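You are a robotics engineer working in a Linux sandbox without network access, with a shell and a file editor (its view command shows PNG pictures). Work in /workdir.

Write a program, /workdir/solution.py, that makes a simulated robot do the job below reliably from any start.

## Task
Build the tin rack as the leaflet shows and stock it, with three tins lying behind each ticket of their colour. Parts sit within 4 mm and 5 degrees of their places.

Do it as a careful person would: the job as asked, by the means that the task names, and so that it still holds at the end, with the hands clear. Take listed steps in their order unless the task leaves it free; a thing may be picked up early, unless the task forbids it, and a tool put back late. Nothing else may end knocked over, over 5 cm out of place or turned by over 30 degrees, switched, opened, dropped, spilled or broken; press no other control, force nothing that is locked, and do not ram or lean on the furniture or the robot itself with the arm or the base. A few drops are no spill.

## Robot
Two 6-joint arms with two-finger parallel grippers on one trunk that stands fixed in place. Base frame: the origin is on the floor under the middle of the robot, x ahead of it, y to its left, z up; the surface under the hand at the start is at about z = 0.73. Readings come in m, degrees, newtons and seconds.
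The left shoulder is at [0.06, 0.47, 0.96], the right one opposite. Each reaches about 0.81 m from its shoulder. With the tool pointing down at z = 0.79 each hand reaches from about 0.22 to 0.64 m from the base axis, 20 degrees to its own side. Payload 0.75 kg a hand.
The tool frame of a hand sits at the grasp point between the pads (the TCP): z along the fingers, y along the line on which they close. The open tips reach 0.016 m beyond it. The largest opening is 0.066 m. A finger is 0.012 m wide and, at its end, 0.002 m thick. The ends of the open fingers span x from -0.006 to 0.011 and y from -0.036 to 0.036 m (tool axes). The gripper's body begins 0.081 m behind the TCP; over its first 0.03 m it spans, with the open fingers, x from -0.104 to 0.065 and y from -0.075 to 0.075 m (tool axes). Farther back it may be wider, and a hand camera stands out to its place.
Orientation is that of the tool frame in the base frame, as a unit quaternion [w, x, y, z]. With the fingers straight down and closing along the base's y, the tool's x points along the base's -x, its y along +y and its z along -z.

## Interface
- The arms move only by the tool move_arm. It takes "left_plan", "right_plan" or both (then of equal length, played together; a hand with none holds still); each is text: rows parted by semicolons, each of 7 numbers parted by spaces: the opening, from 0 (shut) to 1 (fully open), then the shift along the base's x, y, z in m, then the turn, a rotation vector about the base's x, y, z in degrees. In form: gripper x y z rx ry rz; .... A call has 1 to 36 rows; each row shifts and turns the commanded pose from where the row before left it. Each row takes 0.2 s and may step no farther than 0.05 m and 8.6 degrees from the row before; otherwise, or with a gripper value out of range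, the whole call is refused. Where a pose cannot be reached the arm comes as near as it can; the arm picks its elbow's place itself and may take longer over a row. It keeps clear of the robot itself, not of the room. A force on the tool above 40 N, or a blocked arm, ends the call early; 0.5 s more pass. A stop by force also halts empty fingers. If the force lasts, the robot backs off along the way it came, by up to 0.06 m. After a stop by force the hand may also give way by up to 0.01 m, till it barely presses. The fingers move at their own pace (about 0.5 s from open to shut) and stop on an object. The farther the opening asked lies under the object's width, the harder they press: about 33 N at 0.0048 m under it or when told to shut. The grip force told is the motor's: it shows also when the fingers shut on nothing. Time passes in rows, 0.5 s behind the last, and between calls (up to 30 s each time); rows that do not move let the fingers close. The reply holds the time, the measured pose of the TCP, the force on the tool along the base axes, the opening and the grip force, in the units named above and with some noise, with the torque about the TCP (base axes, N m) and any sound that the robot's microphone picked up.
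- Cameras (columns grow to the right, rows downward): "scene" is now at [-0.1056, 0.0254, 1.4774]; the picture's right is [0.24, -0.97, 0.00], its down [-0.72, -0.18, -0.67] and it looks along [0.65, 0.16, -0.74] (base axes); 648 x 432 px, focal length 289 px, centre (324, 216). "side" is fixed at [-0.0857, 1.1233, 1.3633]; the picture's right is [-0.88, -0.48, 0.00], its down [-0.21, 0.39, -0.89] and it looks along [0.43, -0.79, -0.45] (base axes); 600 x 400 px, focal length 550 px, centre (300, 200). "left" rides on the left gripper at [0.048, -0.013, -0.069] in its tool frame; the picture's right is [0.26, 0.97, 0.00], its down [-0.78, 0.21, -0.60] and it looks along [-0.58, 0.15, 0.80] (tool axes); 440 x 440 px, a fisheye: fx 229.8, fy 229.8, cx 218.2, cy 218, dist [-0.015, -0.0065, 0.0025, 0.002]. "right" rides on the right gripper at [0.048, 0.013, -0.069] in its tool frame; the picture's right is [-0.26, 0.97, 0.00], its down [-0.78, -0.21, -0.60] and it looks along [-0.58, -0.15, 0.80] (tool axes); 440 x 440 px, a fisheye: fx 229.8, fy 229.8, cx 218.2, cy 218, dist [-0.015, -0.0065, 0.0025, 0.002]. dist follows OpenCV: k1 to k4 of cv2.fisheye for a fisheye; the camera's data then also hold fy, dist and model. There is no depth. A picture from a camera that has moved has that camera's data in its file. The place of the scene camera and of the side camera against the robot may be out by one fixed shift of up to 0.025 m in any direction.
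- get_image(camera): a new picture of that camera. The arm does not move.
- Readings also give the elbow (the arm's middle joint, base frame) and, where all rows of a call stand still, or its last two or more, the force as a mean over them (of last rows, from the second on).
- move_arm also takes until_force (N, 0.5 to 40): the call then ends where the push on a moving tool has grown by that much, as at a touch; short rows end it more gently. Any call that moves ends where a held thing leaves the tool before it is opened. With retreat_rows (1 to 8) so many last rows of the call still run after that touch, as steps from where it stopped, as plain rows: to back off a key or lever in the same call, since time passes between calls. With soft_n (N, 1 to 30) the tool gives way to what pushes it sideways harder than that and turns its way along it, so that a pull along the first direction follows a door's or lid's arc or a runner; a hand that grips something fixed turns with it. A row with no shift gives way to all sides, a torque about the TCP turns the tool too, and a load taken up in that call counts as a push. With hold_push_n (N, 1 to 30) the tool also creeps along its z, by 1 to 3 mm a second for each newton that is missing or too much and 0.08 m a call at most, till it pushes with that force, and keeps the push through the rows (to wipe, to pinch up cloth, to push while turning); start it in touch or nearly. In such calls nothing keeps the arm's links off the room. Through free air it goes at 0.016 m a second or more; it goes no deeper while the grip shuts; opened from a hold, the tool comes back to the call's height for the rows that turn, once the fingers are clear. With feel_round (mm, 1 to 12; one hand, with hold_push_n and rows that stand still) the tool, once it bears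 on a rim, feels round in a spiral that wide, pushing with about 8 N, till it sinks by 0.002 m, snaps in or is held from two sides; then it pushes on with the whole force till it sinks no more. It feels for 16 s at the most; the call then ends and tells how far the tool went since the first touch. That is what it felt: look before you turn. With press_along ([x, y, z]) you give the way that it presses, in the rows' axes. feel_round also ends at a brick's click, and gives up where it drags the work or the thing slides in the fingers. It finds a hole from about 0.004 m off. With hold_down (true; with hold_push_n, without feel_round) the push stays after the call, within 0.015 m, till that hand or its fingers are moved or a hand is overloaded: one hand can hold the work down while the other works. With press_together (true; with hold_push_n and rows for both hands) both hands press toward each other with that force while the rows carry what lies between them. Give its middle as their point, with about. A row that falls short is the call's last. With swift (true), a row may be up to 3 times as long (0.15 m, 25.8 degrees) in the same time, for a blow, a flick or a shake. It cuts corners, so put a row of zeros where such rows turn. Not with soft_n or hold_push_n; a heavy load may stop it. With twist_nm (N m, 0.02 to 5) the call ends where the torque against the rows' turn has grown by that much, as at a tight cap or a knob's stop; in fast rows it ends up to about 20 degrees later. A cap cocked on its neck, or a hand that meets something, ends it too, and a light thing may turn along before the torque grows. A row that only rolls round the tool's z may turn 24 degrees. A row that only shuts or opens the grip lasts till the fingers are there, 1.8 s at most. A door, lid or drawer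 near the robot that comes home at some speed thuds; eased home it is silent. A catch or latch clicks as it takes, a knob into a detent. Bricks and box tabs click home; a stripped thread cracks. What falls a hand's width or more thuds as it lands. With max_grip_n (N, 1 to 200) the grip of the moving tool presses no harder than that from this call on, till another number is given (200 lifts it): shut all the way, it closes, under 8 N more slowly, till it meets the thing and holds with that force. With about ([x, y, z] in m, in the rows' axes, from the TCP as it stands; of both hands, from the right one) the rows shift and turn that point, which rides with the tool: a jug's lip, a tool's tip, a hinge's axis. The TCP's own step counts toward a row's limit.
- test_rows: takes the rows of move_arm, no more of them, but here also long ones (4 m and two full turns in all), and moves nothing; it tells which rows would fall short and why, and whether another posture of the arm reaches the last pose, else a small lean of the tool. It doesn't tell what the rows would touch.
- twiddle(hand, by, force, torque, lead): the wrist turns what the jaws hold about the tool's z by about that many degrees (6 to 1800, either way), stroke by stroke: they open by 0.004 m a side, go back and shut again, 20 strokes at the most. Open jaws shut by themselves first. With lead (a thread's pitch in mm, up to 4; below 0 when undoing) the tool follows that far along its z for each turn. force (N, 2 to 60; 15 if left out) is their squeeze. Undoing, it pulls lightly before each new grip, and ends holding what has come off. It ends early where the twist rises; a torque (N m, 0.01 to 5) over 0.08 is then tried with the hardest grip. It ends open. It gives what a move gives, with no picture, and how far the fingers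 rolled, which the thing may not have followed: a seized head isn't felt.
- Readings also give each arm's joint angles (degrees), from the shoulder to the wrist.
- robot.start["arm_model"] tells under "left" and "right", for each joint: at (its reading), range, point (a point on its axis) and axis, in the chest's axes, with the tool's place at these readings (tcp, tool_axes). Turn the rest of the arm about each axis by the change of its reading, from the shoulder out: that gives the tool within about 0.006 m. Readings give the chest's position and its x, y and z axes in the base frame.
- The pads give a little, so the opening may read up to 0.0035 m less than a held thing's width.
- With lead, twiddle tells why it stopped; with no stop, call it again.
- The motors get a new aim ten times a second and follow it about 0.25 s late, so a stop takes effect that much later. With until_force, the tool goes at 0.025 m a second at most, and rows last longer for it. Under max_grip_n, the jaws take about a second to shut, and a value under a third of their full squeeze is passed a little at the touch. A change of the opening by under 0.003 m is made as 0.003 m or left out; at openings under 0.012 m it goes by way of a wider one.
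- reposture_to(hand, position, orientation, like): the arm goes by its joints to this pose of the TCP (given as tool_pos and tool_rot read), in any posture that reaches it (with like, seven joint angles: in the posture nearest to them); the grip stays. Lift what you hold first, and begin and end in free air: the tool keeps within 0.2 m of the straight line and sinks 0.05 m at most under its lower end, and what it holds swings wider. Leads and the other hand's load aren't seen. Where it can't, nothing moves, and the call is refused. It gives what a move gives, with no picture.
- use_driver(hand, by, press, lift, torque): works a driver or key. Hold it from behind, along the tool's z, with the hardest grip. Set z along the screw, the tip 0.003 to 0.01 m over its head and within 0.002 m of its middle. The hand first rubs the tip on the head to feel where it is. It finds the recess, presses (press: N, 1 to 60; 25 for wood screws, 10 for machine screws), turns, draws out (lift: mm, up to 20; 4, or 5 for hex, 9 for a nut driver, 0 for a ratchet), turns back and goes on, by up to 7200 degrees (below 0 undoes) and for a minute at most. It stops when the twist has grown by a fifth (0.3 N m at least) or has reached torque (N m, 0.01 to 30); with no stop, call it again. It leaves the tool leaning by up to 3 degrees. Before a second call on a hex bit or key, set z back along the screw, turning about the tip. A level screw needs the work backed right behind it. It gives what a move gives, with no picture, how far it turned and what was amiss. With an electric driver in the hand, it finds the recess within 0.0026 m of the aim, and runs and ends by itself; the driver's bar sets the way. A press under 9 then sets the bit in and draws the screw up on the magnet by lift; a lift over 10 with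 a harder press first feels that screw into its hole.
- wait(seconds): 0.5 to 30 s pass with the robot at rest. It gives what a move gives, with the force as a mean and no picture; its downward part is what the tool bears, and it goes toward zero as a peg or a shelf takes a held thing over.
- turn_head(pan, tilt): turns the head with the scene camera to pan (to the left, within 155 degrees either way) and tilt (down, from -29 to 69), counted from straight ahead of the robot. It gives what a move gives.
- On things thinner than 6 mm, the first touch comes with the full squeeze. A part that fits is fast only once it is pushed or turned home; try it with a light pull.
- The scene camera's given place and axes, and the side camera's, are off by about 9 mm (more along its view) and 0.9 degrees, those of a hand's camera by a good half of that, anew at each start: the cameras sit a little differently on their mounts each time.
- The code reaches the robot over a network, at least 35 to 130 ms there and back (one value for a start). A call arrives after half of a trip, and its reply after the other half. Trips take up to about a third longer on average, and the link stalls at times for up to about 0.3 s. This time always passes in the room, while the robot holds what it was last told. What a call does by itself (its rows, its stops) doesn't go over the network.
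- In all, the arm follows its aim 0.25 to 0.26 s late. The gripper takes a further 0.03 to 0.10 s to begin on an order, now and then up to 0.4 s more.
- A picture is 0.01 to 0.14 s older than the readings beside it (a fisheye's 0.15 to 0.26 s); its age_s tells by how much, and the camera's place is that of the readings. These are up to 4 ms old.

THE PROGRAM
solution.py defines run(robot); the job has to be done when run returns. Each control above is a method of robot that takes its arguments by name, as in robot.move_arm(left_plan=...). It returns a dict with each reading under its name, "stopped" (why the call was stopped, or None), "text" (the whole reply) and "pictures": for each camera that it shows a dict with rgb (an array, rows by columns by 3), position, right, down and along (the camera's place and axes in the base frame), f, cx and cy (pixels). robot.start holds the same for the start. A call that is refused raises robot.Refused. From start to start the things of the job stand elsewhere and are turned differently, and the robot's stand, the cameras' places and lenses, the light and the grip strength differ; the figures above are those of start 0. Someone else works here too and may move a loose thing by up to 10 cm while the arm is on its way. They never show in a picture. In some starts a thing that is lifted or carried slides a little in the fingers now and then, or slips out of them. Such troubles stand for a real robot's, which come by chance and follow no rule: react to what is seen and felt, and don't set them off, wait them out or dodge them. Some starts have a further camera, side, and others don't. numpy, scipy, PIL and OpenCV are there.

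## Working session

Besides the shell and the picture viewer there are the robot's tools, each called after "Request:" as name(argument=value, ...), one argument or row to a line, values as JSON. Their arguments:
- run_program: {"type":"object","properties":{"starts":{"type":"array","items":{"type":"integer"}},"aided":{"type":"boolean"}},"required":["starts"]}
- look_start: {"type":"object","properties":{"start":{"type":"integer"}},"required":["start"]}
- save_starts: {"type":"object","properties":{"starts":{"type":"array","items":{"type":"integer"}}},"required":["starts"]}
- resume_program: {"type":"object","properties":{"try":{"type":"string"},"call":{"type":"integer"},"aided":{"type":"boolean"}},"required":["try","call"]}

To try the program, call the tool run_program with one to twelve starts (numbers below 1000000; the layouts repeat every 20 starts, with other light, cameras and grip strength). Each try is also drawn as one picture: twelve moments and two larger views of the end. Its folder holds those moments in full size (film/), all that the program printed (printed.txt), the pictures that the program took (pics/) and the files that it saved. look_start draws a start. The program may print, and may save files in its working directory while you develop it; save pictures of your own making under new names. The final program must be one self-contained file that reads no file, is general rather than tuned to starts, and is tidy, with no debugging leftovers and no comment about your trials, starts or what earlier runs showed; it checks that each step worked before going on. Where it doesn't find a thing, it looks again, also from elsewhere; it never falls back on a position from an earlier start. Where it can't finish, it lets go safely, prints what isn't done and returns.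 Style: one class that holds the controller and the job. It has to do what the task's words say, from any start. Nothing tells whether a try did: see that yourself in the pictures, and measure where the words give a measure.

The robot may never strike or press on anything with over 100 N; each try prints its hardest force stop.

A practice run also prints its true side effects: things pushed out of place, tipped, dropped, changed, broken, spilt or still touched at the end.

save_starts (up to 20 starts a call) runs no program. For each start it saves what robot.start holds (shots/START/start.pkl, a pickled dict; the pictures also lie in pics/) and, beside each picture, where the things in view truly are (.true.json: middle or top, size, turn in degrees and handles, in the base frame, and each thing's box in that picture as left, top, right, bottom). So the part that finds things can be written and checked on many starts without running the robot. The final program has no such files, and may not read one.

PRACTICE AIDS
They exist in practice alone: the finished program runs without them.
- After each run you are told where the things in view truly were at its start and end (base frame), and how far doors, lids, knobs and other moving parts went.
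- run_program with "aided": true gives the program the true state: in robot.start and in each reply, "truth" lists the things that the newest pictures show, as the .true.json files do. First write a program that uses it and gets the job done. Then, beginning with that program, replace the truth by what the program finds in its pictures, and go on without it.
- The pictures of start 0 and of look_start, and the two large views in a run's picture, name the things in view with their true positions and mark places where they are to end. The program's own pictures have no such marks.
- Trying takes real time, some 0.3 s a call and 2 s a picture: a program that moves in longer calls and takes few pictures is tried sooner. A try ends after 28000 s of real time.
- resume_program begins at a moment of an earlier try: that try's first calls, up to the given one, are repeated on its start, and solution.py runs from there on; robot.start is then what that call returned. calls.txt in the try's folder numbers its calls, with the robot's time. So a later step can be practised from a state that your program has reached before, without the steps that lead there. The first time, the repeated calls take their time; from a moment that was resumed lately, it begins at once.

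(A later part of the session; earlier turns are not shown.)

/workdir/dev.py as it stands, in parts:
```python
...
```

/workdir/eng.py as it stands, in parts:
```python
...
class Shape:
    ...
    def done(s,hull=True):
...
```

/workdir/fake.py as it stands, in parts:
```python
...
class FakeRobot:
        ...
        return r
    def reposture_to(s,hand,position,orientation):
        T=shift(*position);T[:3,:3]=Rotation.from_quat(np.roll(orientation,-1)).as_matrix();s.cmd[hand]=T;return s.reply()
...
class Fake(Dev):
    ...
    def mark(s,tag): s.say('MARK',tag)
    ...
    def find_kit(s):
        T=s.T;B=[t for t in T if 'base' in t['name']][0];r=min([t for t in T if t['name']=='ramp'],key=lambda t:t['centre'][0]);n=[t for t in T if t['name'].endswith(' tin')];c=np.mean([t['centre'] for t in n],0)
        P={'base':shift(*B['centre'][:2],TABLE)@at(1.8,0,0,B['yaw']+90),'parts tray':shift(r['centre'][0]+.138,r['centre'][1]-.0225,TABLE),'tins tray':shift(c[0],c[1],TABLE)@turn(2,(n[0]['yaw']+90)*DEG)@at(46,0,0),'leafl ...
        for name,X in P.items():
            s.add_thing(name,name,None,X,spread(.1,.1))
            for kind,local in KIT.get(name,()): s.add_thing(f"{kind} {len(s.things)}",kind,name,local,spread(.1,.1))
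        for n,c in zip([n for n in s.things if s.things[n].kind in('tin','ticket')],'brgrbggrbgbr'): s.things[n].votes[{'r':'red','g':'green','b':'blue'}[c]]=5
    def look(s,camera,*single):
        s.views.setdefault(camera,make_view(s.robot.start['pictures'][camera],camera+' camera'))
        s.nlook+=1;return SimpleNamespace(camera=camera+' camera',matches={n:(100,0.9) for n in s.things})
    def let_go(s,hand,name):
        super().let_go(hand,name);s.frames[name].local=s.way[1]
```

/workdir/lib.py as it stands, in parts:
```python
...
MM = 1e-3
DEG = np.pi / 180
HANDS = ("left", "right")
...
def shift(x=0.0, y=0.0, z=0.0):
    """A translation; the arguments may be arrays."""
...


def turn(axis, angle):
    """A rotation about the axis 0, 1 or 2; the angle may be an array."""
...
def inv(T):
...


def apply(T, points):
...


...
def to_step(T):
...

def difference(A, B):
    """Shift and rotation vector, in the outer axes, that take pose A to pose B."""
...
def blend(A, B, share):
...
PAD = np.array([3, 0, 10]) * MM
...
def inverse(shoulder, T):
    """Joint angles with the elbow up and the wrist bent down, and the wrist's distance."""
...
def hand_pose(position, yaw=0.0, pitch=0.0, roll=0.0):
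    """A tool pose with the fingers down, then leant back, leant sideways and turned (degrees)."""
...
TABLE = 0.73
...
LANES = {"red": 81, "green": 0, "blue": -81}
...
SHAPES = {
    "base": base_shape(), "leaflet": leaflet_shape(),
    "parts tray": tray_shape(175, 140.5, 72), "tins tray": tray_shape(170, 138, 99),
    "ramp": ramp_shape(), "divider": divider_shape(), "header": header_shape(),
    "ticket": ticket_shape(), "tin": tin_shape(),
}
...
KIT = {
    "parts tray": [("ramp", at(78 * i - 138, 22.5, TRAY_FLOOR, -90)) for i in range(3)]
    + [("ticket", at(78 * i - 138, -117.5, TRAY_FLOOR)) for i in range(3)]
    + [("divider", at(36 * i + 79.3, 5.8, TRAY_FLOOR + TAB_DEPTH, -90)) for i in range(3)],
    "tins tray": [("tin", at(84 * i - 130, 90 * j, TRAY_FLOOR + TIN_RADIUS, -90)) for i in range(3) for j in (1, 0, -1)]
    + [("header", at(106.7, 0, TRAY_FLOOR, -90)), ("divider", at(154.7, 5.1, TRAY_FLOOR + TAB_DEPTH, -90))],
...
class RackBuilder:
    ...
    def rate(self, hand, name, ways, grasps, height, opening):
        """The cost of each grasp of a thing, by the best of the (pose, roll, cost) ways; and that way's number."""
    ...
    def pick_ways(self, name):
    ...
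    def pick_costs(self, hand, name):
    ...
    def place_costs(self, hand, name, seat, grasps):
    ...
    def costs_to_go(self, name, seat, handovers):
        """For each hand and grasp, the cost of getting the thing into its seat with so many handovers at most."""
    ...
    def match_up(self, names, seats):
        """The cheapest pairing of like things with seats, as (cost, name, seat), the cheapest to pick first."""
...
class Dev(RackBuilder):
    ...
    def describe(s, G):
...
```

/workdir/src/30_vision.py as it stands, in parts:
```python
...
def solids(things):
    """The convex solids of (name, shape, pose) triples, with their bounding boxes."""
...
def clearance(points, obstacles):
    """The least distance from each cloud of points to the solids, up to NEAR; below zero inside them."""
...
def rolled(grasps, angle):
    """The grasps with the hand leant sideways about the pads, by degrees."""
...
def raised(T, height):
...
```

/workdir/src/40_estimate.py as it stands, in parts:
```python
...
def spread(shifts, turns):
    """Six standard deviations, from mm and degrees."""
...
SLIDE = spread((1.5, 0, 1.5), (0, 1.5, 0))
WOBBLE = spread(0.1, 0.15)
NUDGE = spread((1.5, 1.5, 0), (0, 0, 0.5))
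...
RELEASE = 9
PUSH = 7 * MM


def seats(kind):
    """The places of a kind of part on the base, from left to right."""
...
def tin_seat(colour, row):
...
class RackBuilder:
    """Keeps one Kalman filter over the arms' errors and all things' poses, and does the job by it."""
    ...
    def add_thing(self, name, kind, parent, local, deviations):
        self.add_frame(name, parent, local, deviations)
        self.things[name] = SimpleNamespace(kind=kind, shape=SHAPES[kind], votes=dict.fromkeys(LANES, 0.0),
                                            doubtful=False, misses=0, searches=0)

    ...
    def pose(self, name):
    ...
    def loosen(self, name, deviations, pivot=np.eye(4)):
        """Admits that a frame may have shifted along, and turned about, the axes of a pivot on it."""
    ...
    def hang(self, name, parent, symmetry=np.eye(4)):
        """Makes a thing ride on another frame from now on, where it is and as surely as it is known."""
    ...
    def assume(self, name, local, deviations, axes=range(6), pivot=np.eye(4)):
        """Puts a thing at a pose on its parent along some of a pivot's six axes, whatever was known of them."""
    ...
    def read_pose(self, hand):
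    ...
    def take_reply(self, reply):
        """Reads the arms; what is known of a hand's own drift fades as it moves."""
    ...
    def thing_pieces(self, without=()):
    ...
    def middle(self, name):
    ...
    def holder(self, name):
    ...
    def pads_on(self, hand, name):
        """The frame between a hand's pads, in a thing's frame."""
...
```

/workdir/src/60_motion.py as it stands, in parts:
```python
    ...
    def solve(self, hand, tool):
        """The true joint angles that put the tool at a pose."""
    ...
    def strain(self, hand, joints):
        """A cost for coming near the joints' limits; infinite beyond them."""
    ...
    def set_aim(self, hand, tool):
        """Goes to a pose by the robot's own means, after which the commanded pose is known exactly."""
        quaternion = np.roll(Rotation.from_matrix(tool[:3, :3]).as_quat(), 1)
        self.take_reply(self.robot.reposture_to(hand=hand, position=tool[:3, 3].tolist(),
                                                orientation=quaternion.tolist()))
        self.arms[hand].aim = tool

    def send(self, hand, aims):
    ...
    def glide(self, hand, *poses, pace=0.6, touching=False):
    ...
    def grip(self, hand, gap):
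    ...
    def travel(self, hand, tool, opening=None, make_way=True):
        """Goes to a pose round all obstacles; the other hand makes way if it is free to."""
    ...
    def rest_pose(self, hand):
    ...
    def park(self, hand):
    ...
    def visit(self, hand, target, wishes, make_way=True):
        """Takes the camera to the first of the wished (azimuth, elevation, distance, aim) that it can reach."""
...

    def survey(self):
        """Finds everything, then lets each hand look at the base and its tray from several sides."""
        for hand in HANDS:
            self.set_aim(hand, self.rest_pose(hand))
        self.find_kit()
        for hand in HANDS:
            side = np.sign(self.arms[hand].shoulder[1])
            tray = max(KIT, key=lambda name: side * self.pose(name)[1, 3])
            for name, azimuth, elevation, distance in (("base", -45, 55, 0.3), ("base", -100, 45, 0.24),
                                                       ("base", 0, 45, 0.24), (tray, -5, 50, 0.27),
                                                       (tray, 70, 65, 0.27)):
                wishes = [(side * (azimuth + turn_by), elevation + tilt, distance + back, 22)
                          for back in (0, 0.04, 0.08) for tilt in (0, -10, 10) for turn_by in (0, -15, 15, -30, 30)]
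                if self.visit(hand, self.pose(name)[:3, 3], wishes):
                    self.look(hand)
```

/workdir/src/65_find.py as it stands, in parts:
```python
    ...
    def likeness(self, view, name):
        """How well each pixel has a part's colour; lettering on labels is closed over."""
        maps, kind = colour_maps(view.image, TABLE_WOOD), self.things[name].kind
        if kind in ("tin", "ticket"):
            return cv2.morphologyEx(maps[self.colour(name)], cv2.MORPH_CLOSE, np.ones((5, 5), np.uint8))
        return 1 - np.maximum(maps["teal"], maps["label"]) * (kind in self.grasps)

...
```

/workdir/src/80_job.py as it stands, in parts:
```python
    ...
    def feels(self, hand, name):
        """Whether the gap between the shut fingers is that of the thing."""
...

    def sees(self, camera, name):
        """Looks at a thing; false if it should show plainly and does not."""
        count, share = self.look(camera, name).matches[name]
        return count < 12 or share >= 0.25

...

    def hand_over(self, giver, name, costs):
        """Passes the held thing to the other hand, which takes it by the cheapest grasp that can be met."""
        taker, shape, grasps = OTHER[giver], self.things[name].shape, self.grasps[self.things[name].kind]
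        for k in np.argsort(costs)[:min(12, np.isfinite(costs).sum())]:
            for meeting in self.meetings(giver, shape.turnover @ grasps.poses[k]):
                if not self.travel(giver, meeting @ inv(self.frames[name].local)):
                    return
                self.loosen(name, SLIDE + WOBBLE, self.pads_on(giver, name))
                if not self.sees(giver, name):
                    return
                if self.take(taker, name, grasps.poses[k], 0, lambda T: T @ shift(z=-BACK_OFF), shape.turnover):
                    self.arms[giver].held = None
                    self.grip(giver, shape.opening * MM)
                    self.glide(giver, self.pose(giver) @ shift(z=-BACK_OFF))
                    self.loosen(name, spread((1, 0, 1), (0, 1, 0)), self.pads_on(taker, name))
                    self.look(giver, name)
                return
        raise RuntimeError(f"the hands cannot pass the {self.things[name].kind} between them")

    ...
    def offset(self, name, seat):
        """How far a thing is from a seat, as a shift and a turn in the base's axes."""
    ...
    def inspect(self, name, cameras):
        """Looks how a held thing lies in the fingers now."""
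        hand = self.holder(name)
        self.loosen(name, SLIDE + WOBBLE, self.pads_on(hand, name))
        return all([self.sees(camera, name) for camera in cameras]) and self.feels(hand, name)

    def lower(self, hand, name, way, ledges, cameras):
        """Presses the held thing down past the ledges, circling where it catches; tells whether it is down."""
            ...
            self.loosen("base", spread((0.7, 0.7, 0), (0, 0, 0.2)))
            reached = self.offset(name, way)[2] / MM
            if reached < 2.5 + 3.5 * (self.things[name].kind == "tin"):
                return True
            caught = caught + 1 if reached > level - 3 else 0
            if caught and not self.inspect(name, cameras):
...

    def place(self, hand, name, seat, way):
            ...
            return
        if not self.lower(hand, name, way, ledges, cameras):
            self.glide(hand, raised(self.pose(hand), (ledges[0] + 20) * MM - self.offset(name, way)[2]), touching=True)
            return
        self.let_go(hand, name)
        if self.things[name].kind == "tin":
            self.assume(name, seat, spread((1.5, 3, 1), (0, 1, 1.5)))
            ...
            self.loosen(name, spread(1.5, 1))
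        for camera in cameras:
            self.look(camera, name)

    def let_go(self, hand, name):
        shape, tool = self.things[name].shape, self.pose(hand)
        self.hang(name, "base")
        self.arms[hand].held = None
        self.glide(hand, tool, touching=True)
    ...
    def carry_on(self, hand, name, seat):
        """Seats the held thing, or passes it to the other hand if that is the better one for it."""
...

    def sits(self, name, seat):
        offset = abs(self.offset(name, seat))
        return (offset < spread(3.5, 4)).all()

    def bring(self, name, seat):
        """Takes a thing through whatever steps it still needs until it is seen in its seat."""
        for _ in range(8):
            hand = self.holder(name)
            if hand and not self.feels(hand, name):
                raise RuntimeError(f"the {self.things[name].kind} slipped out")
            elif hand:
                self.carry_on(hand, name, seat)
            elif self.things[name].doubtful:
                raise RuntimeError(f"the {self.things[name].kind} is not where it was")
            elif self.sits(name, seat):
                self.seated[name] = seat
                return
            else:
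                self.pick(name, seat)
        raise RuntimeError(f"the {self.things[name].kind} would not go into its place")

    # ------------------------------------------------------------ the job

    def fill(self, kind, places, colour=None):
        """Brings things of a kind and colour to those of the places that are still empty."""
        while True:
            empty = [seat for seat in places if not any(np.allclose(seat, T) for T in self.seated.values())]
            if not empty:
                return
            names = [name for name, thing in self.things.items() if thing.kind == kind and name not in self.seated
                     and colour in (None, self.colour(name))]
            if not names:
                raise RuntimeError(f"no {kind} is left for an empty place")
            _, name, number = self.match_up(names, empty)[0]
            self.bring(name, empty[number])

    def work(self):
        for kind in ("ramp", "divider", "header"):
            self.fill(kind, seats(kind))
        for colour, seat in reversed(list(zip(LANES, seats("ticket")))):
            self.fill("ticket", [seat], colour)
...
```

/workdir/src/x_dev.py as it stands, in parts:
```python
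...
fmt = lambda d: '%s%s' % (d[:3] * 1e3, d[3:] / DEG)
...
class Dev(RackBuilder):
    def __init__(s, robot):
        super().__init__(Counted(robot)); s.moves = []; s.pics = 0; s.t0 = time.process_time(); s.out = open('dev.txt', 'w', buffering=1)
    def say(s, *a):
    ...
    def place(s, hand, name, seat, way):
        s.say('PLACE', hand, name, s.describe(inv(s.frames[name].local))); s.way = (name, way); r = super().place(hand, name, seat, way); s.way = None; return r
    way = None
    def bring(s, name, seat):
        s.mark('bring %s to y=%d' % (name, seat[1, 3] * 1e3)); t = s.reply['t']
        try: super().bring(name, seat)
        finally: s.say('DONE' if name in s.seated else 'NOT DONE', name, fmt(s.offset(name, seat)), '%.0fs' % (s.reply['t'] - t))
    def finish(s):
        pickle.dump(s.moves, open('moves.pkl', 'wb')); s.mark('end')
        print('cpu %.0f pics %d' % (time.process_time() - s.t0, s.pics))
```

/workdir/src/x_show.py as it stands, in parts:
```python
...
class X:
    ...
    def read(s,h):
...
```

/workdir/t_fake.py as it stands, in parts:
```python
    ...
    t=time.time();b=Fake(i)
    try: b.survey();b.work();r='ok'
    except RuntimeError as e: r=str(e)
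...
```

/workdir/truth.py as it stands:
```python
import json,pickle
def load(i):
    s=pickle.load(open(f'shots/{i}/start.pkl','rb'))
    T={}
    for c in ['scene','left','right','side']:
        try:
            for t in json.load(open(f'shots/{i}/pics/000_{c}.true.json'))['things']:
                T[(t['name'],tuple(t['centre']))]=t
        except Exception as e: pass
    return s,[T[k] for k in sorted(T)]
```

```bash
cd /workdir && python - <<'E'
p='src/80_job.py';s=open(p).read()
a=s.index('    def sees(self');b=s.index('    def hand_over')
s=s[:a]+'''    def sees(self, camera, name, least=0.25):
        """Looks at a thing; false if it should show and less than a share of its edges do."""
        count, share = self.look(camera, name).matches[name]
        return count < 12 or share >= least

    def take(self, hand, name, grasp, roll, waiting, symmetry=np.eye(4)):
        """Goes to a thing by way of a waiting pose, looks, and shuts the fingers on it."""
        thing, hold = self.things[name], symmetry @ rolled(grasp, roll)
        if not self.travel(hand, waiting(self.pose(name) @ hold), thing.shape.opening * MM):
            return False
        wary, expected = not (thing.searches or self.holder(name)), inv(self.pose(hand)) @ self.middle_pose(name)
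        if not self.sees(hand, name, 0.66 if wary else 0.3) or (
                wary and np.linalg.norm(difference(self.pose(hand) @ expected, self.middle_pose(name))[:3]) > 8 * MM):
            thing.doubtful = not self.holder(name)
            return False
        tool = self.pose(name) @ hold
        if self.glide(hand, blend(waiting(tool), tool, 0.3), tool, pace=0.5):
            self.grip(hand, 0)
            if self.feels(hand, name):
                self.hang(name, hand, symmetry)
                pads = grasp @ shift(*PAD)
                self.assume(name, inv(grasp), spread(0.3, 0.6 + 0.2 * abs(roll)), (1, 3, 5), pads)
                self.loosen(name, spread((0.6, 0, 0.6), (0, 0.6, 0)), pads)
                self.arms[hand].held = name
                return True
        self.grip(hand, thing.shape.opening * MM)
        self.glide(hand, waiting(tool))
        thing.doubtful = not self.holder(name)
        return False

    def pick(self, name, seat):
        """Lifts a thing by the hand and the grasp that get it to its seat most easily; after misses, by others."""
        thing, support = self.things[name], self.frames[name].parent
        loads = solids(self.thing_pieces((name, "base", *KIT)))
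        if clearance(apply(raised(self.pose(name), 15 * MM), thing.shape.skin), loads) < -2.5 * MM:
            raise RuntimeError(f"something lies on the {thing.kind}")
        onward = self.costs_to_go(name, seat, 2)
        rated = {hand: self.pick_costs(hand, name) for hand in HANDS}
        costs = np.array([rated[hand][0] + onward[hand] for hand in HANDS])
        costs += self.random.random(costs.shape) * max(thing.searches - 1, 0)
        if not np.isfinite(costs.min()):
            raise RuntimeError(f"no hand can bring the {thing.kind} to its place")
        side, number = np.unravel_index(costs.argmin(), costs.shape)
        hand, roll = HANDS[side], self.pick_ways(name)[rated[HANDS[side]][1][number]][1]
        if self.take(hand, name, self.grasps[thing.kind].poses[number], roll, approach):
            thing.origin = self.pose(name)
            self.glide(hand, raised(self.pose(hand), thing.shape.lift * MM), touching=True)
            if support:
                self.loosen(support, NUDGE)
            self.inspect(name, [hand])

    def lose(self, hand, name):
        """Takes note that a thing has left the fingers, and lifts the hand off it."""
        self.hang(name, None)
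        self.arms[hand].held, self.things[name].doubtful = None, True
        self.glide(hand, raised(self.pose(hand), 0.04))

'''+s[b:]
s=s.replace('''                if not self.travel(giver, meeting @ inv(self.frames[name].local)):
                    return
                self.loosen(name, SLIDE + WOBBLE, self.pads_on(giver, name))
                if not self.sees(giver, name):
                    return
''','''                if not (self.travel(giver, meeting @ inv(self.frames[name].local)) and self.inspect(name, [giver])):
                    return
''')
s=s.replace('''        return all([self.sees(camera, name) for camera in cameras]) and self.feels(hand, name)''','''        return self.feels(hand, name) and all([self.sees(camera, name) for camera in cameras])''')
s=s.replace('''            reached = self.offset(name, way)[2] / MM
''','''            reached = self.offset(name, way)[2] / MM
            if not self.feels(hand, name):
                return False
''')
s=s.replace('''        for camera in cameras:
            self.look(camera, name)

    def let_go(self, hand, name):
        shape, tool = self.things[name].shape, self.pose(hand)
        self.hang(name, "base")
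''','''        matches = [self.look(camera, name).matches[name] for camera in cameras]
        self.things[name].doubtful = not any(count >= 12 and share >= 0.55 for count, share in matches)

    def let_go(self, hand, name, support):
        shape, tool = self.things[name].shape, self.pose(hand)
        self.hang(name, support)
''')
s=s.replace("        self.let_go(hand, name)\n","        self.let_go(hand, name, \"base\")\n")
s=s.replace('''        if not self.lower(hand, name, way, ledges, cameras):
            self.glide(hand, raised(self.pose(hand), (ledges[0] + 20) * MM - self.offset(name, way)[2]), touching=True)
            return''','''        if not self.lower(hand, name, way, ledges, cameras):
            if self.feels(hand, name):
                self.glide(hand, raised(self.pose(hand), (ledges[0] + 20) * MM - self.offset(name, way)[2]),
                           touching=True)
            return''')
a=s.index('    def sits(self')
s=s[:a]+'''    def sits(self, name, seat):
        limits = spread(8, (8, 180, 8)) if self.things[name].kind == "tin" else spread(3.5, 4)
        return (abs(self.offset(name, seat)) < limits).all()

    def bring(self, name, seat):
        """Takes a thing through whatever steps it still needs until it is seen in its seat."""
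        thing = self.things[name]
        for _ in range(16):
            hand = self.holder(name)
            lost = [other for other in ("base", self.frames[name].parent, name)
                    if other in self.things and self.things[other].doubtful]
            if hand and not self.feels(hand, name):
                self.lose(hand, name)
            elif lost:
                guesses = [thing.origin, self.pose("base") @ seat] if lost[0] == name else []
                if not self.find_again(lost[0], *guesses):
                    raise RuntimeError(f"the {self.things[lost[0]].kind} is not to be found")
            elif hand:
                self.carry_on(hand, name, seat)
            elif self.sits(name, seat):
                self.hang(name, "base")
                self.seated[name] = seat
                return
            else:
                self.pick(name, seat)
        raise RuntimeError(f"the {thing.kind} would not go into its place")

    def put_down(self, hand):
        """Sets what a hand holds on a free part of the table: upright if it can, else as it hangs."""
        name = self.arms[hand].held
        shape, hanging = self.things[name].shape, shift(*-self.middle(name)) @ self.pose(name)
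        hanging = raised(hanging, -apply(hanging, shape.skin)[:, 2].min())
        things = solids(self.thing_pieces([name]))
        places = shift(*self.random.uniform((0.32, -0.62, TABLE), (0.72, 0.62, TABLE), (400, 3)).T)
        places = places @ turn(2, self.random.uniform(-np.pi, np.pi, len(places)))
        ways = [(T @ rest, 0, cost) for rest, cost in ((shape.rests[0], 0.0), (hanging, 5.0)) for T in places
                if clearance(apply(T @ rest, shape.skin), things) > 15 * MM]
        grasp = inv(self.frames[name].local)
        if ways:
            costs, choice = self.rate(hand, name, ways, grasp[None], 0.05, (shape.width + RELEASE) * MM)
            tool = ways[choice[0]][0] @ grasp
            if np.isfinite(costs[0]) and self.travel(hand, raised(tool, 0.05)):
                self.glide(hand, tool, pace=0.3, touching=True)
                self.let_go(hand, name, None)

    # ------------------------------------------------------------ the job

    def draw_nearer(self):
        """Pulls the base a little by the front wall of its middle pocket, if its back is hard to reach."""
        way = min(self.pose("base")[0, 3] - EASY_REACH, 0.04)
        if way < 0.01:
            return
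        hooks = [(hand, hand_pose((-0.116, 0, 0.023), yaw)) for hand in HANDS for yaw in (90, -90)]
        hand, hook = min(hooks, key=lambda h: self.strain(h[0], self.solve(h[0], self.pose("base") @ h[1])))
        if self.travel(hand, raised(self.pose("base") @ hook, 0.05), 0.03):
            self.look(hand)
            tool = self.pose("base") @ hook
            if self.glide(hand, tool, pace=0.4):
                self.glide(hand, shift(-way - 7 * MM) @ tool, pace=0.15, touching=True)
                pulled = self.pose(hand)[0, 3] - tool[0, 3] + 7 * MM
                self.assume("base", shift(min(pulled, 0)) @ self.pose("base"), spread((4, 4, 0), (0, 0, 2)), (0, 1, 5))
            self.glide(hand, shift(5 * MM) @ self.pose(hand), raised(self.pose(hand), 0.05))
            self.look_over("base")

    def fill(self, kind, places, colour=None):
        """Brings things of a kind and colour to those of the places that are still empty."""
        while True:
            empty = [seat for seat in places if not any(np.allclose(seat, T) for T in self.seated.values())]
            if not empty:
                return
            for name, thing in self.things.items():
                if thing.doubtful and thing.searches < 3:
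                    self.find_again(name)
            names = [name for name, thing in self.things.items() if thing.kind == kind and name not in self.seated
                     and colour in (None, self.colour(name))]
            if not names:
                raise RuntimeError(f"no {kind} is left for an empty place")
            placed = [(name, seat) for name in names for seat in empty if self.sits(name, seat)]
            _, name, number = self.match_up(names, empty)[0]
            self.bring(*(placed[0] if placed else (name, empty[number])))

    def look_over(self, name):
        """Looks at the base or a tray with each hand from two sides; tells the best match of each thing on it."""
        best = {}
        for hand, azimuth in product(HANDS, (-45, 0)):
            if self.view_from(hand, name, azimuth, 50, 0.26):
                for other, (count, share) in self.views[hand].matches.items():
                    if count >= 12:
                        best[other] = max(best.get(other, 0), share)
        return best

    def check_rack(self):
        """Looks whether all that was seated still is; what is not, counts as not done again."""
        for name in self.seated:
            self.loosen(name, spread(1, 0.5))
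        shares = self.look_over("base")
        amiss = [name for name, seat in self.seated.items() if shares.get(name, 1) < 0.4 or not self.sits(name, seat)]
        for name in amiss:
            self.things[name].doubtful = True
            del self.seated[name]
        return not amiss

    def steps(self):
        """The leaflet's steps, as the kind of thing, its places and its colour."""
        steps = [(kind, seats(kind), None) for kind in ("ramp", "divider", "header")]
        steps += [("ticket", [seat], colour) for colour, seat in zip(LANES, seats("ticket"))][::-1]
        return steps + [("tin", [tin_seat(colour, row)], colour) for row in range(3) for colour in LANES]

    def work(self):
        self.survey()
        self.draw_nearer()
        for _ in range(3):
            for step in self.steps():
                self.fill(*step)
            if self.check_rack():
                return

    def leave(self):
        """Puts down what the hands hold, takes them clear, and prints what is not done."""
        for hand, arm in self.arms.items():
            if arm.held:
                self.put_down(hand)
        for hand in HANDS:
            self.park(hand)
        for kind, places, colour in self.steps():
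            missing = sum(not any(np.allclose(seat, T) for T in self.seated.values()) for seat in places)
            if missing:
                print(f"Not done: {missing} x {colour + ' ' if colour else ''}{kind}")
'''
s=s.replace("wary, expected = not (thing.searches or self.holder(name)), inv(self.pose(hand)) @ self.middle_pose(name)\n        if not self.sees(hand, name, 0.66 if wary else 0.3) or (\n                wary and np.linalg.norm(difference(self.pose(hand) @ expected, self.middle_pose(name))[:3]) > 8 * MM):",
 "wary, expected = not (thing.searches or self.holder(name)), self.middle(name)\n        seen = self.sees(hand, name, 0.66 if wary else 0.3)\n        if not seen or (wary and np.linalg.norm(self.middle(name) - expected) > 8 * MM):")
open(p,'w').write(s)

p='src/60_motion.py';s=open(p).read()
a=s.index('    def survey(self')
s=s[:a]+'''    def view_from(self, hand, name, azimuth, elevation, distance):
        """Looks at a thing from about this way, if the hand gets there; the right hand mirrors the azimuth."""
        side = np.sign(self.arms[hand].shoulder[1])
        wishes = [(side * (azimuth + swing), elevation + tilt, distance + back, 22)
                  for back in (0, 0.04, 0.08) for tilt in (0, -10, 10) for swing in (0, -15, 15, -30, 30)]
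        return self.visit(hand, self.pose(name)[:3, 3], wishes) and self.look(hand)

    def survey(self):
        """Finds everything, then lets each hand look at the base and its tray from several sides."""
        for hand in HANDS:
            self.set_aim(hand, self.rest_pose(hand))
        self.find_kit()
        for hand in HANDS:
            tray = max(KIT, key=lambda name: self.arms[hand].shoulder[1] * self.pose(name)[1, 3])
            for wish in (("base", -45, 55, 0.3), ("base", -100, 45, 0.24), ("base", 0, 45, 0.24),
                         (tray, -5, 50, 0.27), (tray, 70, 65, 0.27)):
                self.view_from(hand, *wish)
'''
s=s.replace('''        quaternion = np.roll(Rotation.from_matrix(tool[:3, :3]).as_quat(), 1)
        self.take_reply(self.robot.reposture_to(hand=hand, position=tool[:3, 3].tolist(),
                                                orientation=quaternion.tolist()))
        self.arms[hand].aim = tool
''','''        arm, quaternion = self.arms[hand], np.roll(Rotation.from_matrix(tool[:3, :3]).as_quat(), 1)
        posture = np.insert(inverse(arm.shoulder, tool)[0] * arm.signs / DEG, 2, 0)
        try:
            self.take_reply(self.robot.reposture_to(hand=hand, position=tool[:3, 3].tolist(),
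                                                    orientation=quaternion.tolist(), like=posture.tolist()))
            arm.aim = tool
        except self.robot.Refused:
            arm.aim = self.read_pose(hand)
''')
open(p,'w').write(s)
p='src/40_estimate.py';s=open(p).read()
s=s.replace("doubtful=False, misses=0, searches=0)","origin=self.pose(name), doubtful=False, misses=0, searches=0)")
s=s.replace("PUSH = 7 * MM\n","PUSH = 7 * MM\nEASY_REACH = 0.515\n")
open(p,'w').write(s)
p='src/65_find.py';s=open(p).read()
s=s.replace('(kind in self.grasps)','hasattr(SHAPES[kind], "pads")')
open(p,'w').write(s)
E
cat > src/90_run.py <<'E'


def run(robot):
    builder = RackBuilder(robot)
    try:
        builder.work()
    except (RuntimeError, robot.Refused) as trouble:
        print(f"Stopped: {trouble}")
    finally:
        builder.leave()
E
cat > src/x_full.py <<'E'


def run(robot):
    b = Dev(robot)
    try:
        b.work()
        print('all done')
    except RuntimeError as e:
        print('gave up:', e); b.say('GAVE UP', e)
        for c in ('left', 'right', 'scene'): b.look(c)
    finally:
        b.leave(); b.finish()
E
python - <<'E'
p='/workdir/src/x_dev.py';s=open(p).read()
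s=s.replace('''    way = None
''','''    way = None
    def find_again(s, name, *g):
        s.mark('search ' + name); old = s.pose(name); ok = super().find_again(name, *g)
        s.say('FOUND' if ok else 'NOT FOUND', name, 'moved', fmt(difference(old, s.pose(name))), 'at', fmt(to_step(s.pose(name)))); s.notes.append('search %s@%d%s' % (name, s.robot.n, '' if ok else ' FAILED')); return ok
    def best_fit(s, view, name, poses):
        r = super().best_fit(view, name, poses); s.say('best fit %.1f' % r[0], fmt(to_step(s.pose(s.frames[name].parent) @ r[1][0][0][name]))); return r
    def lose(s, hand, name):
        s.say('LOST', name); s.notes.append('slip %s@%d' % (name, s.robot.n)); super().lose(hand, name)
    def check_rack(s):
        s.mark('check'); before = dict(s.seated); ok = super().check_rack()
        s.say('CHECK', ok, [n for n in before if n not in s.seated])
        for n, T in before.items(): s.say('  final', n, fmt(s.offset(n, T)))
        return ok
''')
s=s.replace("s.moves = []; s.pics = 0;","s.moves = []; s.notes = []; s.pics = 0;")
s=s.replace("(time.process_time() - s.t0, s.pics))","(time.process_time() - s.t0, s.pics), *s.notes)")
open(p,'w').write(s)
p='/workdir/fake.py';s=open(p).read()
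s=s.replace("def reposture_to(s,hand,position,orientation):","def reposture_to(s,hand,position,orientation,like):")
s=s.replace("s.nlook+=1;return SimpleNamespace(camera=camera+' camera',matches={n:(100,0.9) for n in s.things})","s.nlook+=1;s.views[camera].matches={n:(100,0.9) for n in s.things};return s.views[camera]")
s=s.replace("def let_go(s,hand,name):\n        super().let_go(hand,name);s.frames[name].local=s.way[1]","def let_go(s,hand,name,support):\n        super().let_go(hand,name,support)\n        if support: s.frames[name].local=s.way[1]")
open(p,'w').write(s)
p='/workdir/t_fake.py';s=open(p).read()
s=s.replace("b.survey();b.work();r='ok'","b.work();r='ok'").replace("    L=b.out","    b.leave();L=b.out")
open(p,'w').write(s)
E
./build.sh src/x_full.py; export OMP_NUM_THREADS=1 OPENBLAS_NUM_THREADS=1
(python t_fake.py 7 15 16 2 9 11 12 13 14 17 > v/r1.txt 2>&1 & python t_fake.py 0 1 3 4 5 6 8 10 18 19 > v/r2.txt 2>&1; wait); cat v/r1.txt v/r2.txt | cut -c1-200
```

```text
Not done: 1 x header
Not done: 1 x blue ticket
Not done: 1 x green ticket
Not done: 1 x red ticket
Not done: 1 x red tin
Not done: 1 x green tin
Not done: 1 x blue tin
Not done: 1 x red tin
Not done: 1 x green tin
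Not done: 1 x blue tin
Not done: 1 x red tin
Not done: 1 x green tin
Not done: 1 x blue tin
7 no hand can bring the header to its place calls 133 looks 68 t 381 takes 10 missed 0 places 7 failed 0 cpu 12
15 ok calls 320 looks 174 t 835 takes 25 missed 0 places 20 failed 0 cpu 26
16 ok calls 336 looks 180 t 912 takes 27 missed 0 places 20 failed 0 cpu 26
2 ok calls 330 looks 180 t 874 takes 27 missed 0 places 20 failed 0 cpu 24
9 ok calls 336 looks 180 t 898 takes 27 missed 0 places 20 failed 0 cpu 24
11 ok calls 316 looks 175 t 840 takes 27 missed 0 places 20 failed 0 cpu 25
12 ok calls 324 looks 175 t 860 takes 27 missed 0 places 20 failed 0 cpu 32
13 ok calls 298 looks 163 t 785 takes 23 missed 0 places 20 failed 0 cpu 28
14 ok calls 305 looks 169 t 780 takes 25 missed 0 places 20 failed 0 cpu 27
17 ok calls 309 looks 169 t 816 takes 25 missed 0 places 20 failed 0 cpu 28
0 ok calls 323 looks 175 t 848 takes 27 missed 0 places 20 failed 0 cpu 28
1 ok calls 278 looks 157 t 712 takes 21 missed 0 places 20 failed 0 cpu 23
3 ok calls 285 looks 160 t 725 takes 22 missed 0 places 20 failed 0 cpu 22
4 ok calls 294 looks 163 t 767 takes 23 missed 0 places 20 failed 0 cpu 22
5 ok calls 275 looks 154 t 712 takes 20 missed 0 places 20 failed 0 cpu 23
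6 ok calls 292 looks 163 t 741 takes 23 missed 0 places 20 failed 0 cpu 27
8 ok calls 310 looks 169 t 832 takes 25 missed 0 places 20 failed 0 cpu 29
10 ok calls 280 looks 157 t 717 takes 21 missed 0 places 20 failed 0 cpu 29
18 ok calls 272 looks 154 t 701 takes 20 missed 0 places 20 failed 0 cpu 26
19 ok calls 285 looks 160 t 739 takes 22 missed 0 places 20 failed 0 cpu 31
```

```bash
cd /workdir && export OMP_NUM_THREADS=1 OPENBLAS_NUM_THREADS=1; sed -n 9,22p v/fake_7.txt | cut -c1-150; cat > t_z.py <<'E'
from fake import *
for i in (7,2,16,15,9,13):
  for dx in (0,20,30,40,48):
    b=Fake(i);b.find_kit();b.frames['base'].local=shift(-dx*MM)@b.frames['base'].local
    def put(name,seat): b.hang(name,'base');b.frames[name].local=seat;b.seated[name]=seat
    out=[]
    for kind,places,colour in b.steps():
        for seat in places:
            n=[n for n,t in b.things.items() if t.kind==kind and n not in b.seated and colour in(None,b.colour(n))][0]
            if kind in('header',) or colour=='green':
                g=b.grasps[kind];out.append('%s %.1f'%(kind,min((b.place_costs(h,n,seat,g.poses)[0]+g.costs).min() for h in HANDS)))
                if kind=='header': out.append('(%.1f)'%b.match_up([n],[seat])[0][0])
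            put(n,seat)
    print(i,dx,*out)
E
python t_z.py
```

```text
[11 33] r move [ 429 -334  885] err [0.08 0.   0.01] [-0. -0. -0.] F [0 0 0] gap 66.0  
[12 37] r move [ 502 -256  908] err [ 0.04 -0.03  0.03] [-0.01  0.    0.  ] F [0 0 0] gap 66.0  
[13 41] r move [ 360 -520 1020] err [ 0.  0. -0.] [ 0.   -0.01  0.  ] F [0 0 0] gap 66.0  
[13 41] MARK bring ramp 2 to y=0
[13 41] TAKE left ramp 2 u-13.5 y0.0 z23.6 p45.0f roll 0
[14 44] l move [410 357 810] err [ 0.    0.03 -0.01] [ 0. -0. -0.] F [0 0 0] gap 62.0  
[15 45] l move [410 340 762] err [ 0.    0.01 -0.03] [ 0.    0.01 -0.  ] F [0 0 0] gap 62.0  
[16 46] took gap 49.0 force 0 u-13.5 y0.0 z23.5 p45.0f
[17 48] l touch [410 340 792] err [ 0.  0. -0.] [ 0.  0. -0.] F [0 0 0] gap 49.0  
[17 48] PLACE left ramp 2 u-13.5 y0.0 z23.5 p45.0f
[19 61] l move [539  -2 805] err [-0.   0.   0.1] [-0.01 -0.01 -0.01] F [0 0 0] gap 49.0  off [ 0.   -0.01 42.1 ][-0.01 -0.01 -0.01]
[20 66] r move [ 557 -173  833] err [-0.01 -0.01 -0.02] [-0.  0.  0.] F [0 0 0] gap 66.0  
[21 68] l move [539  -2 784] err [-0.  0.  0.] [-0.    0.   -0.01] F [0 0 0] gap 49.0  off [-0. -0. 22.][-0.    0.   -0.01]
[22 69] l touch [537   0 767] err [-0.01 -0.01 -0.1 ] [ 0. -0. -0.] F [0 0 0] gap 49.0  off [-1.99  2.24  4.8 ][0.48 0.51 0.07]
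7 0 header inf (1000.0) ticket 0.0 tin 1.5 tin 1.6 tin 3.3
7 20 header inf (1000.0) ticket 0.0 tin 1.2 tin 0.9 tin 2.6
7 30 header inf (1000.0) ticket 0.0 tin 1.1 tin 0.8 tin 2.6
7 40 header 1.9 (6.3) ticket 0.0 tin 1.0 tin 0.6 tin 2.5
7 48 header 1.4 (4.2) ticket 0.0 tin 0.6 tin 0.6 tin 2.2
2 0 header 1.5 (3.4) ticket 0.0 tin 0.2 tin 0.2 tin 1.7
2 20 header 0.6 (2.5) ticket 0.0 tin 0.2 tin 0.2 tin 1.7
2 30 header 0.5 (2.3) ticket 0.0 tin 0.2 tin 0.2 tin 1.7
2 40 header 0.3 (1.8) ticket 0.0 tin 0.2 tin 0.2 tin 1.7
2 48 header 0.1 (1.6) ticket 0.0 tin 0.2 tin 0.2 tin 1.7
16 0 header 1.6 (3.9) ticket 0.0 tin 0.4 tin 0.2 tin 1.7
16 20 header 0.7 (2.5) ticket 0.0 tin 0.3 tin 0.2 tin 1.7
16 30 header 0.6 (2.4) ticket 0.0 tin 0.2 tin 0.2 tin 1.7
16 40 header 0.5 (2.3) ticket 0.0 tin 0.2 tin 0.2 tin 1.7
16 48 header 0.4 (1.9) ticket 0.0 tin 0.2 tin 0.2 tin 1.7
15 0 header 2.8 (5.8) ticket 0.0 tin 0.5 tin 0.4 tin 2.1
15 20 header 1.1 (3.1) ticket 0.0 tin 0.5 tin 0.2 tin 1.9
15 30 header 0.8 (2.7) ticket 0.0 tin 0.5 tin 0.2 tin 1.9
15 40 header 0.6 (2.2) ticket 0.0 tin 0.4 tin 0.2 tin 1.8
15 48 header 0.6 (1.8) ticket 0.0 tin 0.4 tin 0.2 tin 1.7
9 0 header 0.9 (2.9) ticket 0.0 tin 0.4 tin 0.2 tin 1.7
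9 20 header 0.6 (2.5) ticket 0.0 tin 0.2 tin 0.2 tin 1.7
9 30 header 0.5 (2.3) ticket 0.0 tin 0.2 tin 0.2 tin 1.7
9 40 header 0.5 (2.0) ticket 0.0 tin 0.2 tin 0.2 tin 1.7
9 48 header 0.2 (1.7) ticket 0.0 tin 0.2 tin 0.2 tin 1.7
13 0 header 0.6 (1.4) ticket 0.0 tin 0.5 tin 0.2 tin 1.9
13 20 header 0.6 (1.1) ticket 0.0 tin 0.4 tin 0.2 tin 1.7
13 30 header 0.5 (1.0) ticket 0.0 tin 0.4 tin 0.2 tin 1.7
13 40 header 0.5 (1.0) ticket 0.0 tin 0.4 tin 0.2 tin 1.7
13 48 header 0.3 (0.7) ticket 0.0 tin 0.3 tin 0.2 tin 1.7
```

```bash
cd /workdir && export OMP_NUM_THREADS=1 OPENBLAS_NUM_THREADS=1; cat > t_z.py <<'E'
from fake import *
for i in (7,2,16,15,9,13):
    b=Fake(i);b.find_kit();B=b.pose('base')
    print(i,lib.fmt(to_step(B)),*[n+lib.fmt(to_step(inv(B)@b.pose(n))-np.r_[0,np.sign(b.pose(n)[1,3]-B[1,3])*(.135+h),0,0,0,0]) for n,h in(('parts tray',.1405),('tins tray',.138))])
for dx,dy,yaw in ((44,0,0),(46,0,0),(42,12,0),(42,-12,0),(40,0,4),(40,0,-4),(44,0,4),(44,0,-4),(44,0,8),(44,0,-8),(30,0,8)):
    b=Fake(7);b.find_kit();b.frames['base'].local=shift(-dx*MM,dy*MM)@b.frames['base'].local@turn(2,yaw*DEG)
    def put(name,seat): b.hang(name,'base');b.frames[name].local=seat;b.seated[name]=seat
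    out=[]
    for kind,places,colour in b.steps()[:3]:
        for seat in places:
            n=[n for n,t in b.things.items() if t.kind==kind and n not in b.seated and colour in(None,b.colour(n))][0]
            if kind in('header',):
                g=b.grasps[kind]
                for h in HANDS:
                    c=b.place_costs(h,n,seat,g.poses)[0]+g.costs;out.append('%s %.1f (%d) %s'%(h,c.min(),np.isfinite(c).sum(),b.describe(g.poses[c.argmin()])))
                out.append('(%.1f)'%b.match_up([n],[seat])[0][0])
            put(n,seat)
    print(dx,dy,yaw,*out)
E
python t_z.py | sed -E 's/ +/ /g'
```

```text
7 [561.8 -2. 730. ][ 0. 0. -1.] parts tray[-18.97 20.71 0. ][0. 0. 1.] tins tray[-20.72 -37.88 0. ][0. 0. 0.]
2 [545.8 149. 730. ][0. 0. 0.] parts tray[-47.8 20. 0. ][0. 0. 0.] tins tray[-61.49 -37.94 0. ][ 0. 0. -2.]
16 [538.8 101. 730. ][0. 0. 0.] parts tray[-40.8 18. 0. ][0. 0. 0.] tins tray[-48.8 -43. 0. ][0. 0. 0.]
15 [527.8 31. 730. ][ 0. 0. -1.] parts tray[-35.27 37.43 0. ][0. 0. 1.] tins tray[-47.42 -31.15 0. ][ 0. 0. -1.]
9 [526.8 90. 730. ][0. 0. 0.] parts tray[-28.8 29. 0. ][0. 0. 0.] tins tray[-52.36 -33.65 0. ][ 0. 0. -4.]
13 [478.8 14. 730. ][ 0. 0. -2.] parts tray[-42.32 53.72 0. ][0. 0. 2.] tins tray[-34.97 -38.21 0. ][0. 0. 1.]
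44 0 0 left 2.8 (2) u-100.0 y0.0 z47.5 p60.0 right 1.7 (10) u80.0 y0.0 z47.5 p-60.0f (4.5)
46 0 0 left 2.5 (2) u-100.0 y0.0 z47.5 p60.0 right 1.5 (12) u80.0 y0.0 z47.5 p-60.0f (4.3)
42 12 0 left 2.5 (2) u-100.0 y0.0 z47.5 p60.0 right 2.0 (2) u100.0 y0.0 z47.5 p-60.0f (5.5)
42 -12 0 left inf (0) u-100.0 y0.0 z38.5 p-30.0 right 1.5 (12) u80.0 y0.0 z47.5 p-60.0f (4.3)
40 0 4 left 1.4 (14) u-80.0 y0.0 z47.5 p60.0f right inf (0) u-100.0 y0.0 z38.5 p-30.0 (4.1)
40 0 -4 left inf (0) u-100.0 y0.0 z38.5 p-30.0 right 1.2 (16) u80.0 y0.0 z38.5 p-45.0 (2.6)
44 0 4 left 1.3 (16) u-60.0 y0.0 z38.5 p60.0f right inf (0) u-100.0 y0.0 z38.5 p-30.0 (3.5)
44 0 -4 left inf (0) u-100.0 y0.0 z38.5 p-30.0 right 1.0 (18) u80.0 y0.0 z38.5 p-45.0 (2.3)
44 0 8 left 0.8 (23) u-60.0 y0.0 z38.5 p60.0f right inf (0) u-100.0 y0.0 z38.5 p-30.0 (2.8)
44 0 -8 left inf (0) u-100.0 y0.0 z38.5 p-30.0 right 0.6 (26) u60.0 y0.0 z38.5 p-45.0 (1.7)
30 0 8 left 0.9 (19) u-60.0 y0.0 z38.5 p60.0f right inf (0) u-100.0 y0.0 z38.5 p-30.0 (3.0)
```

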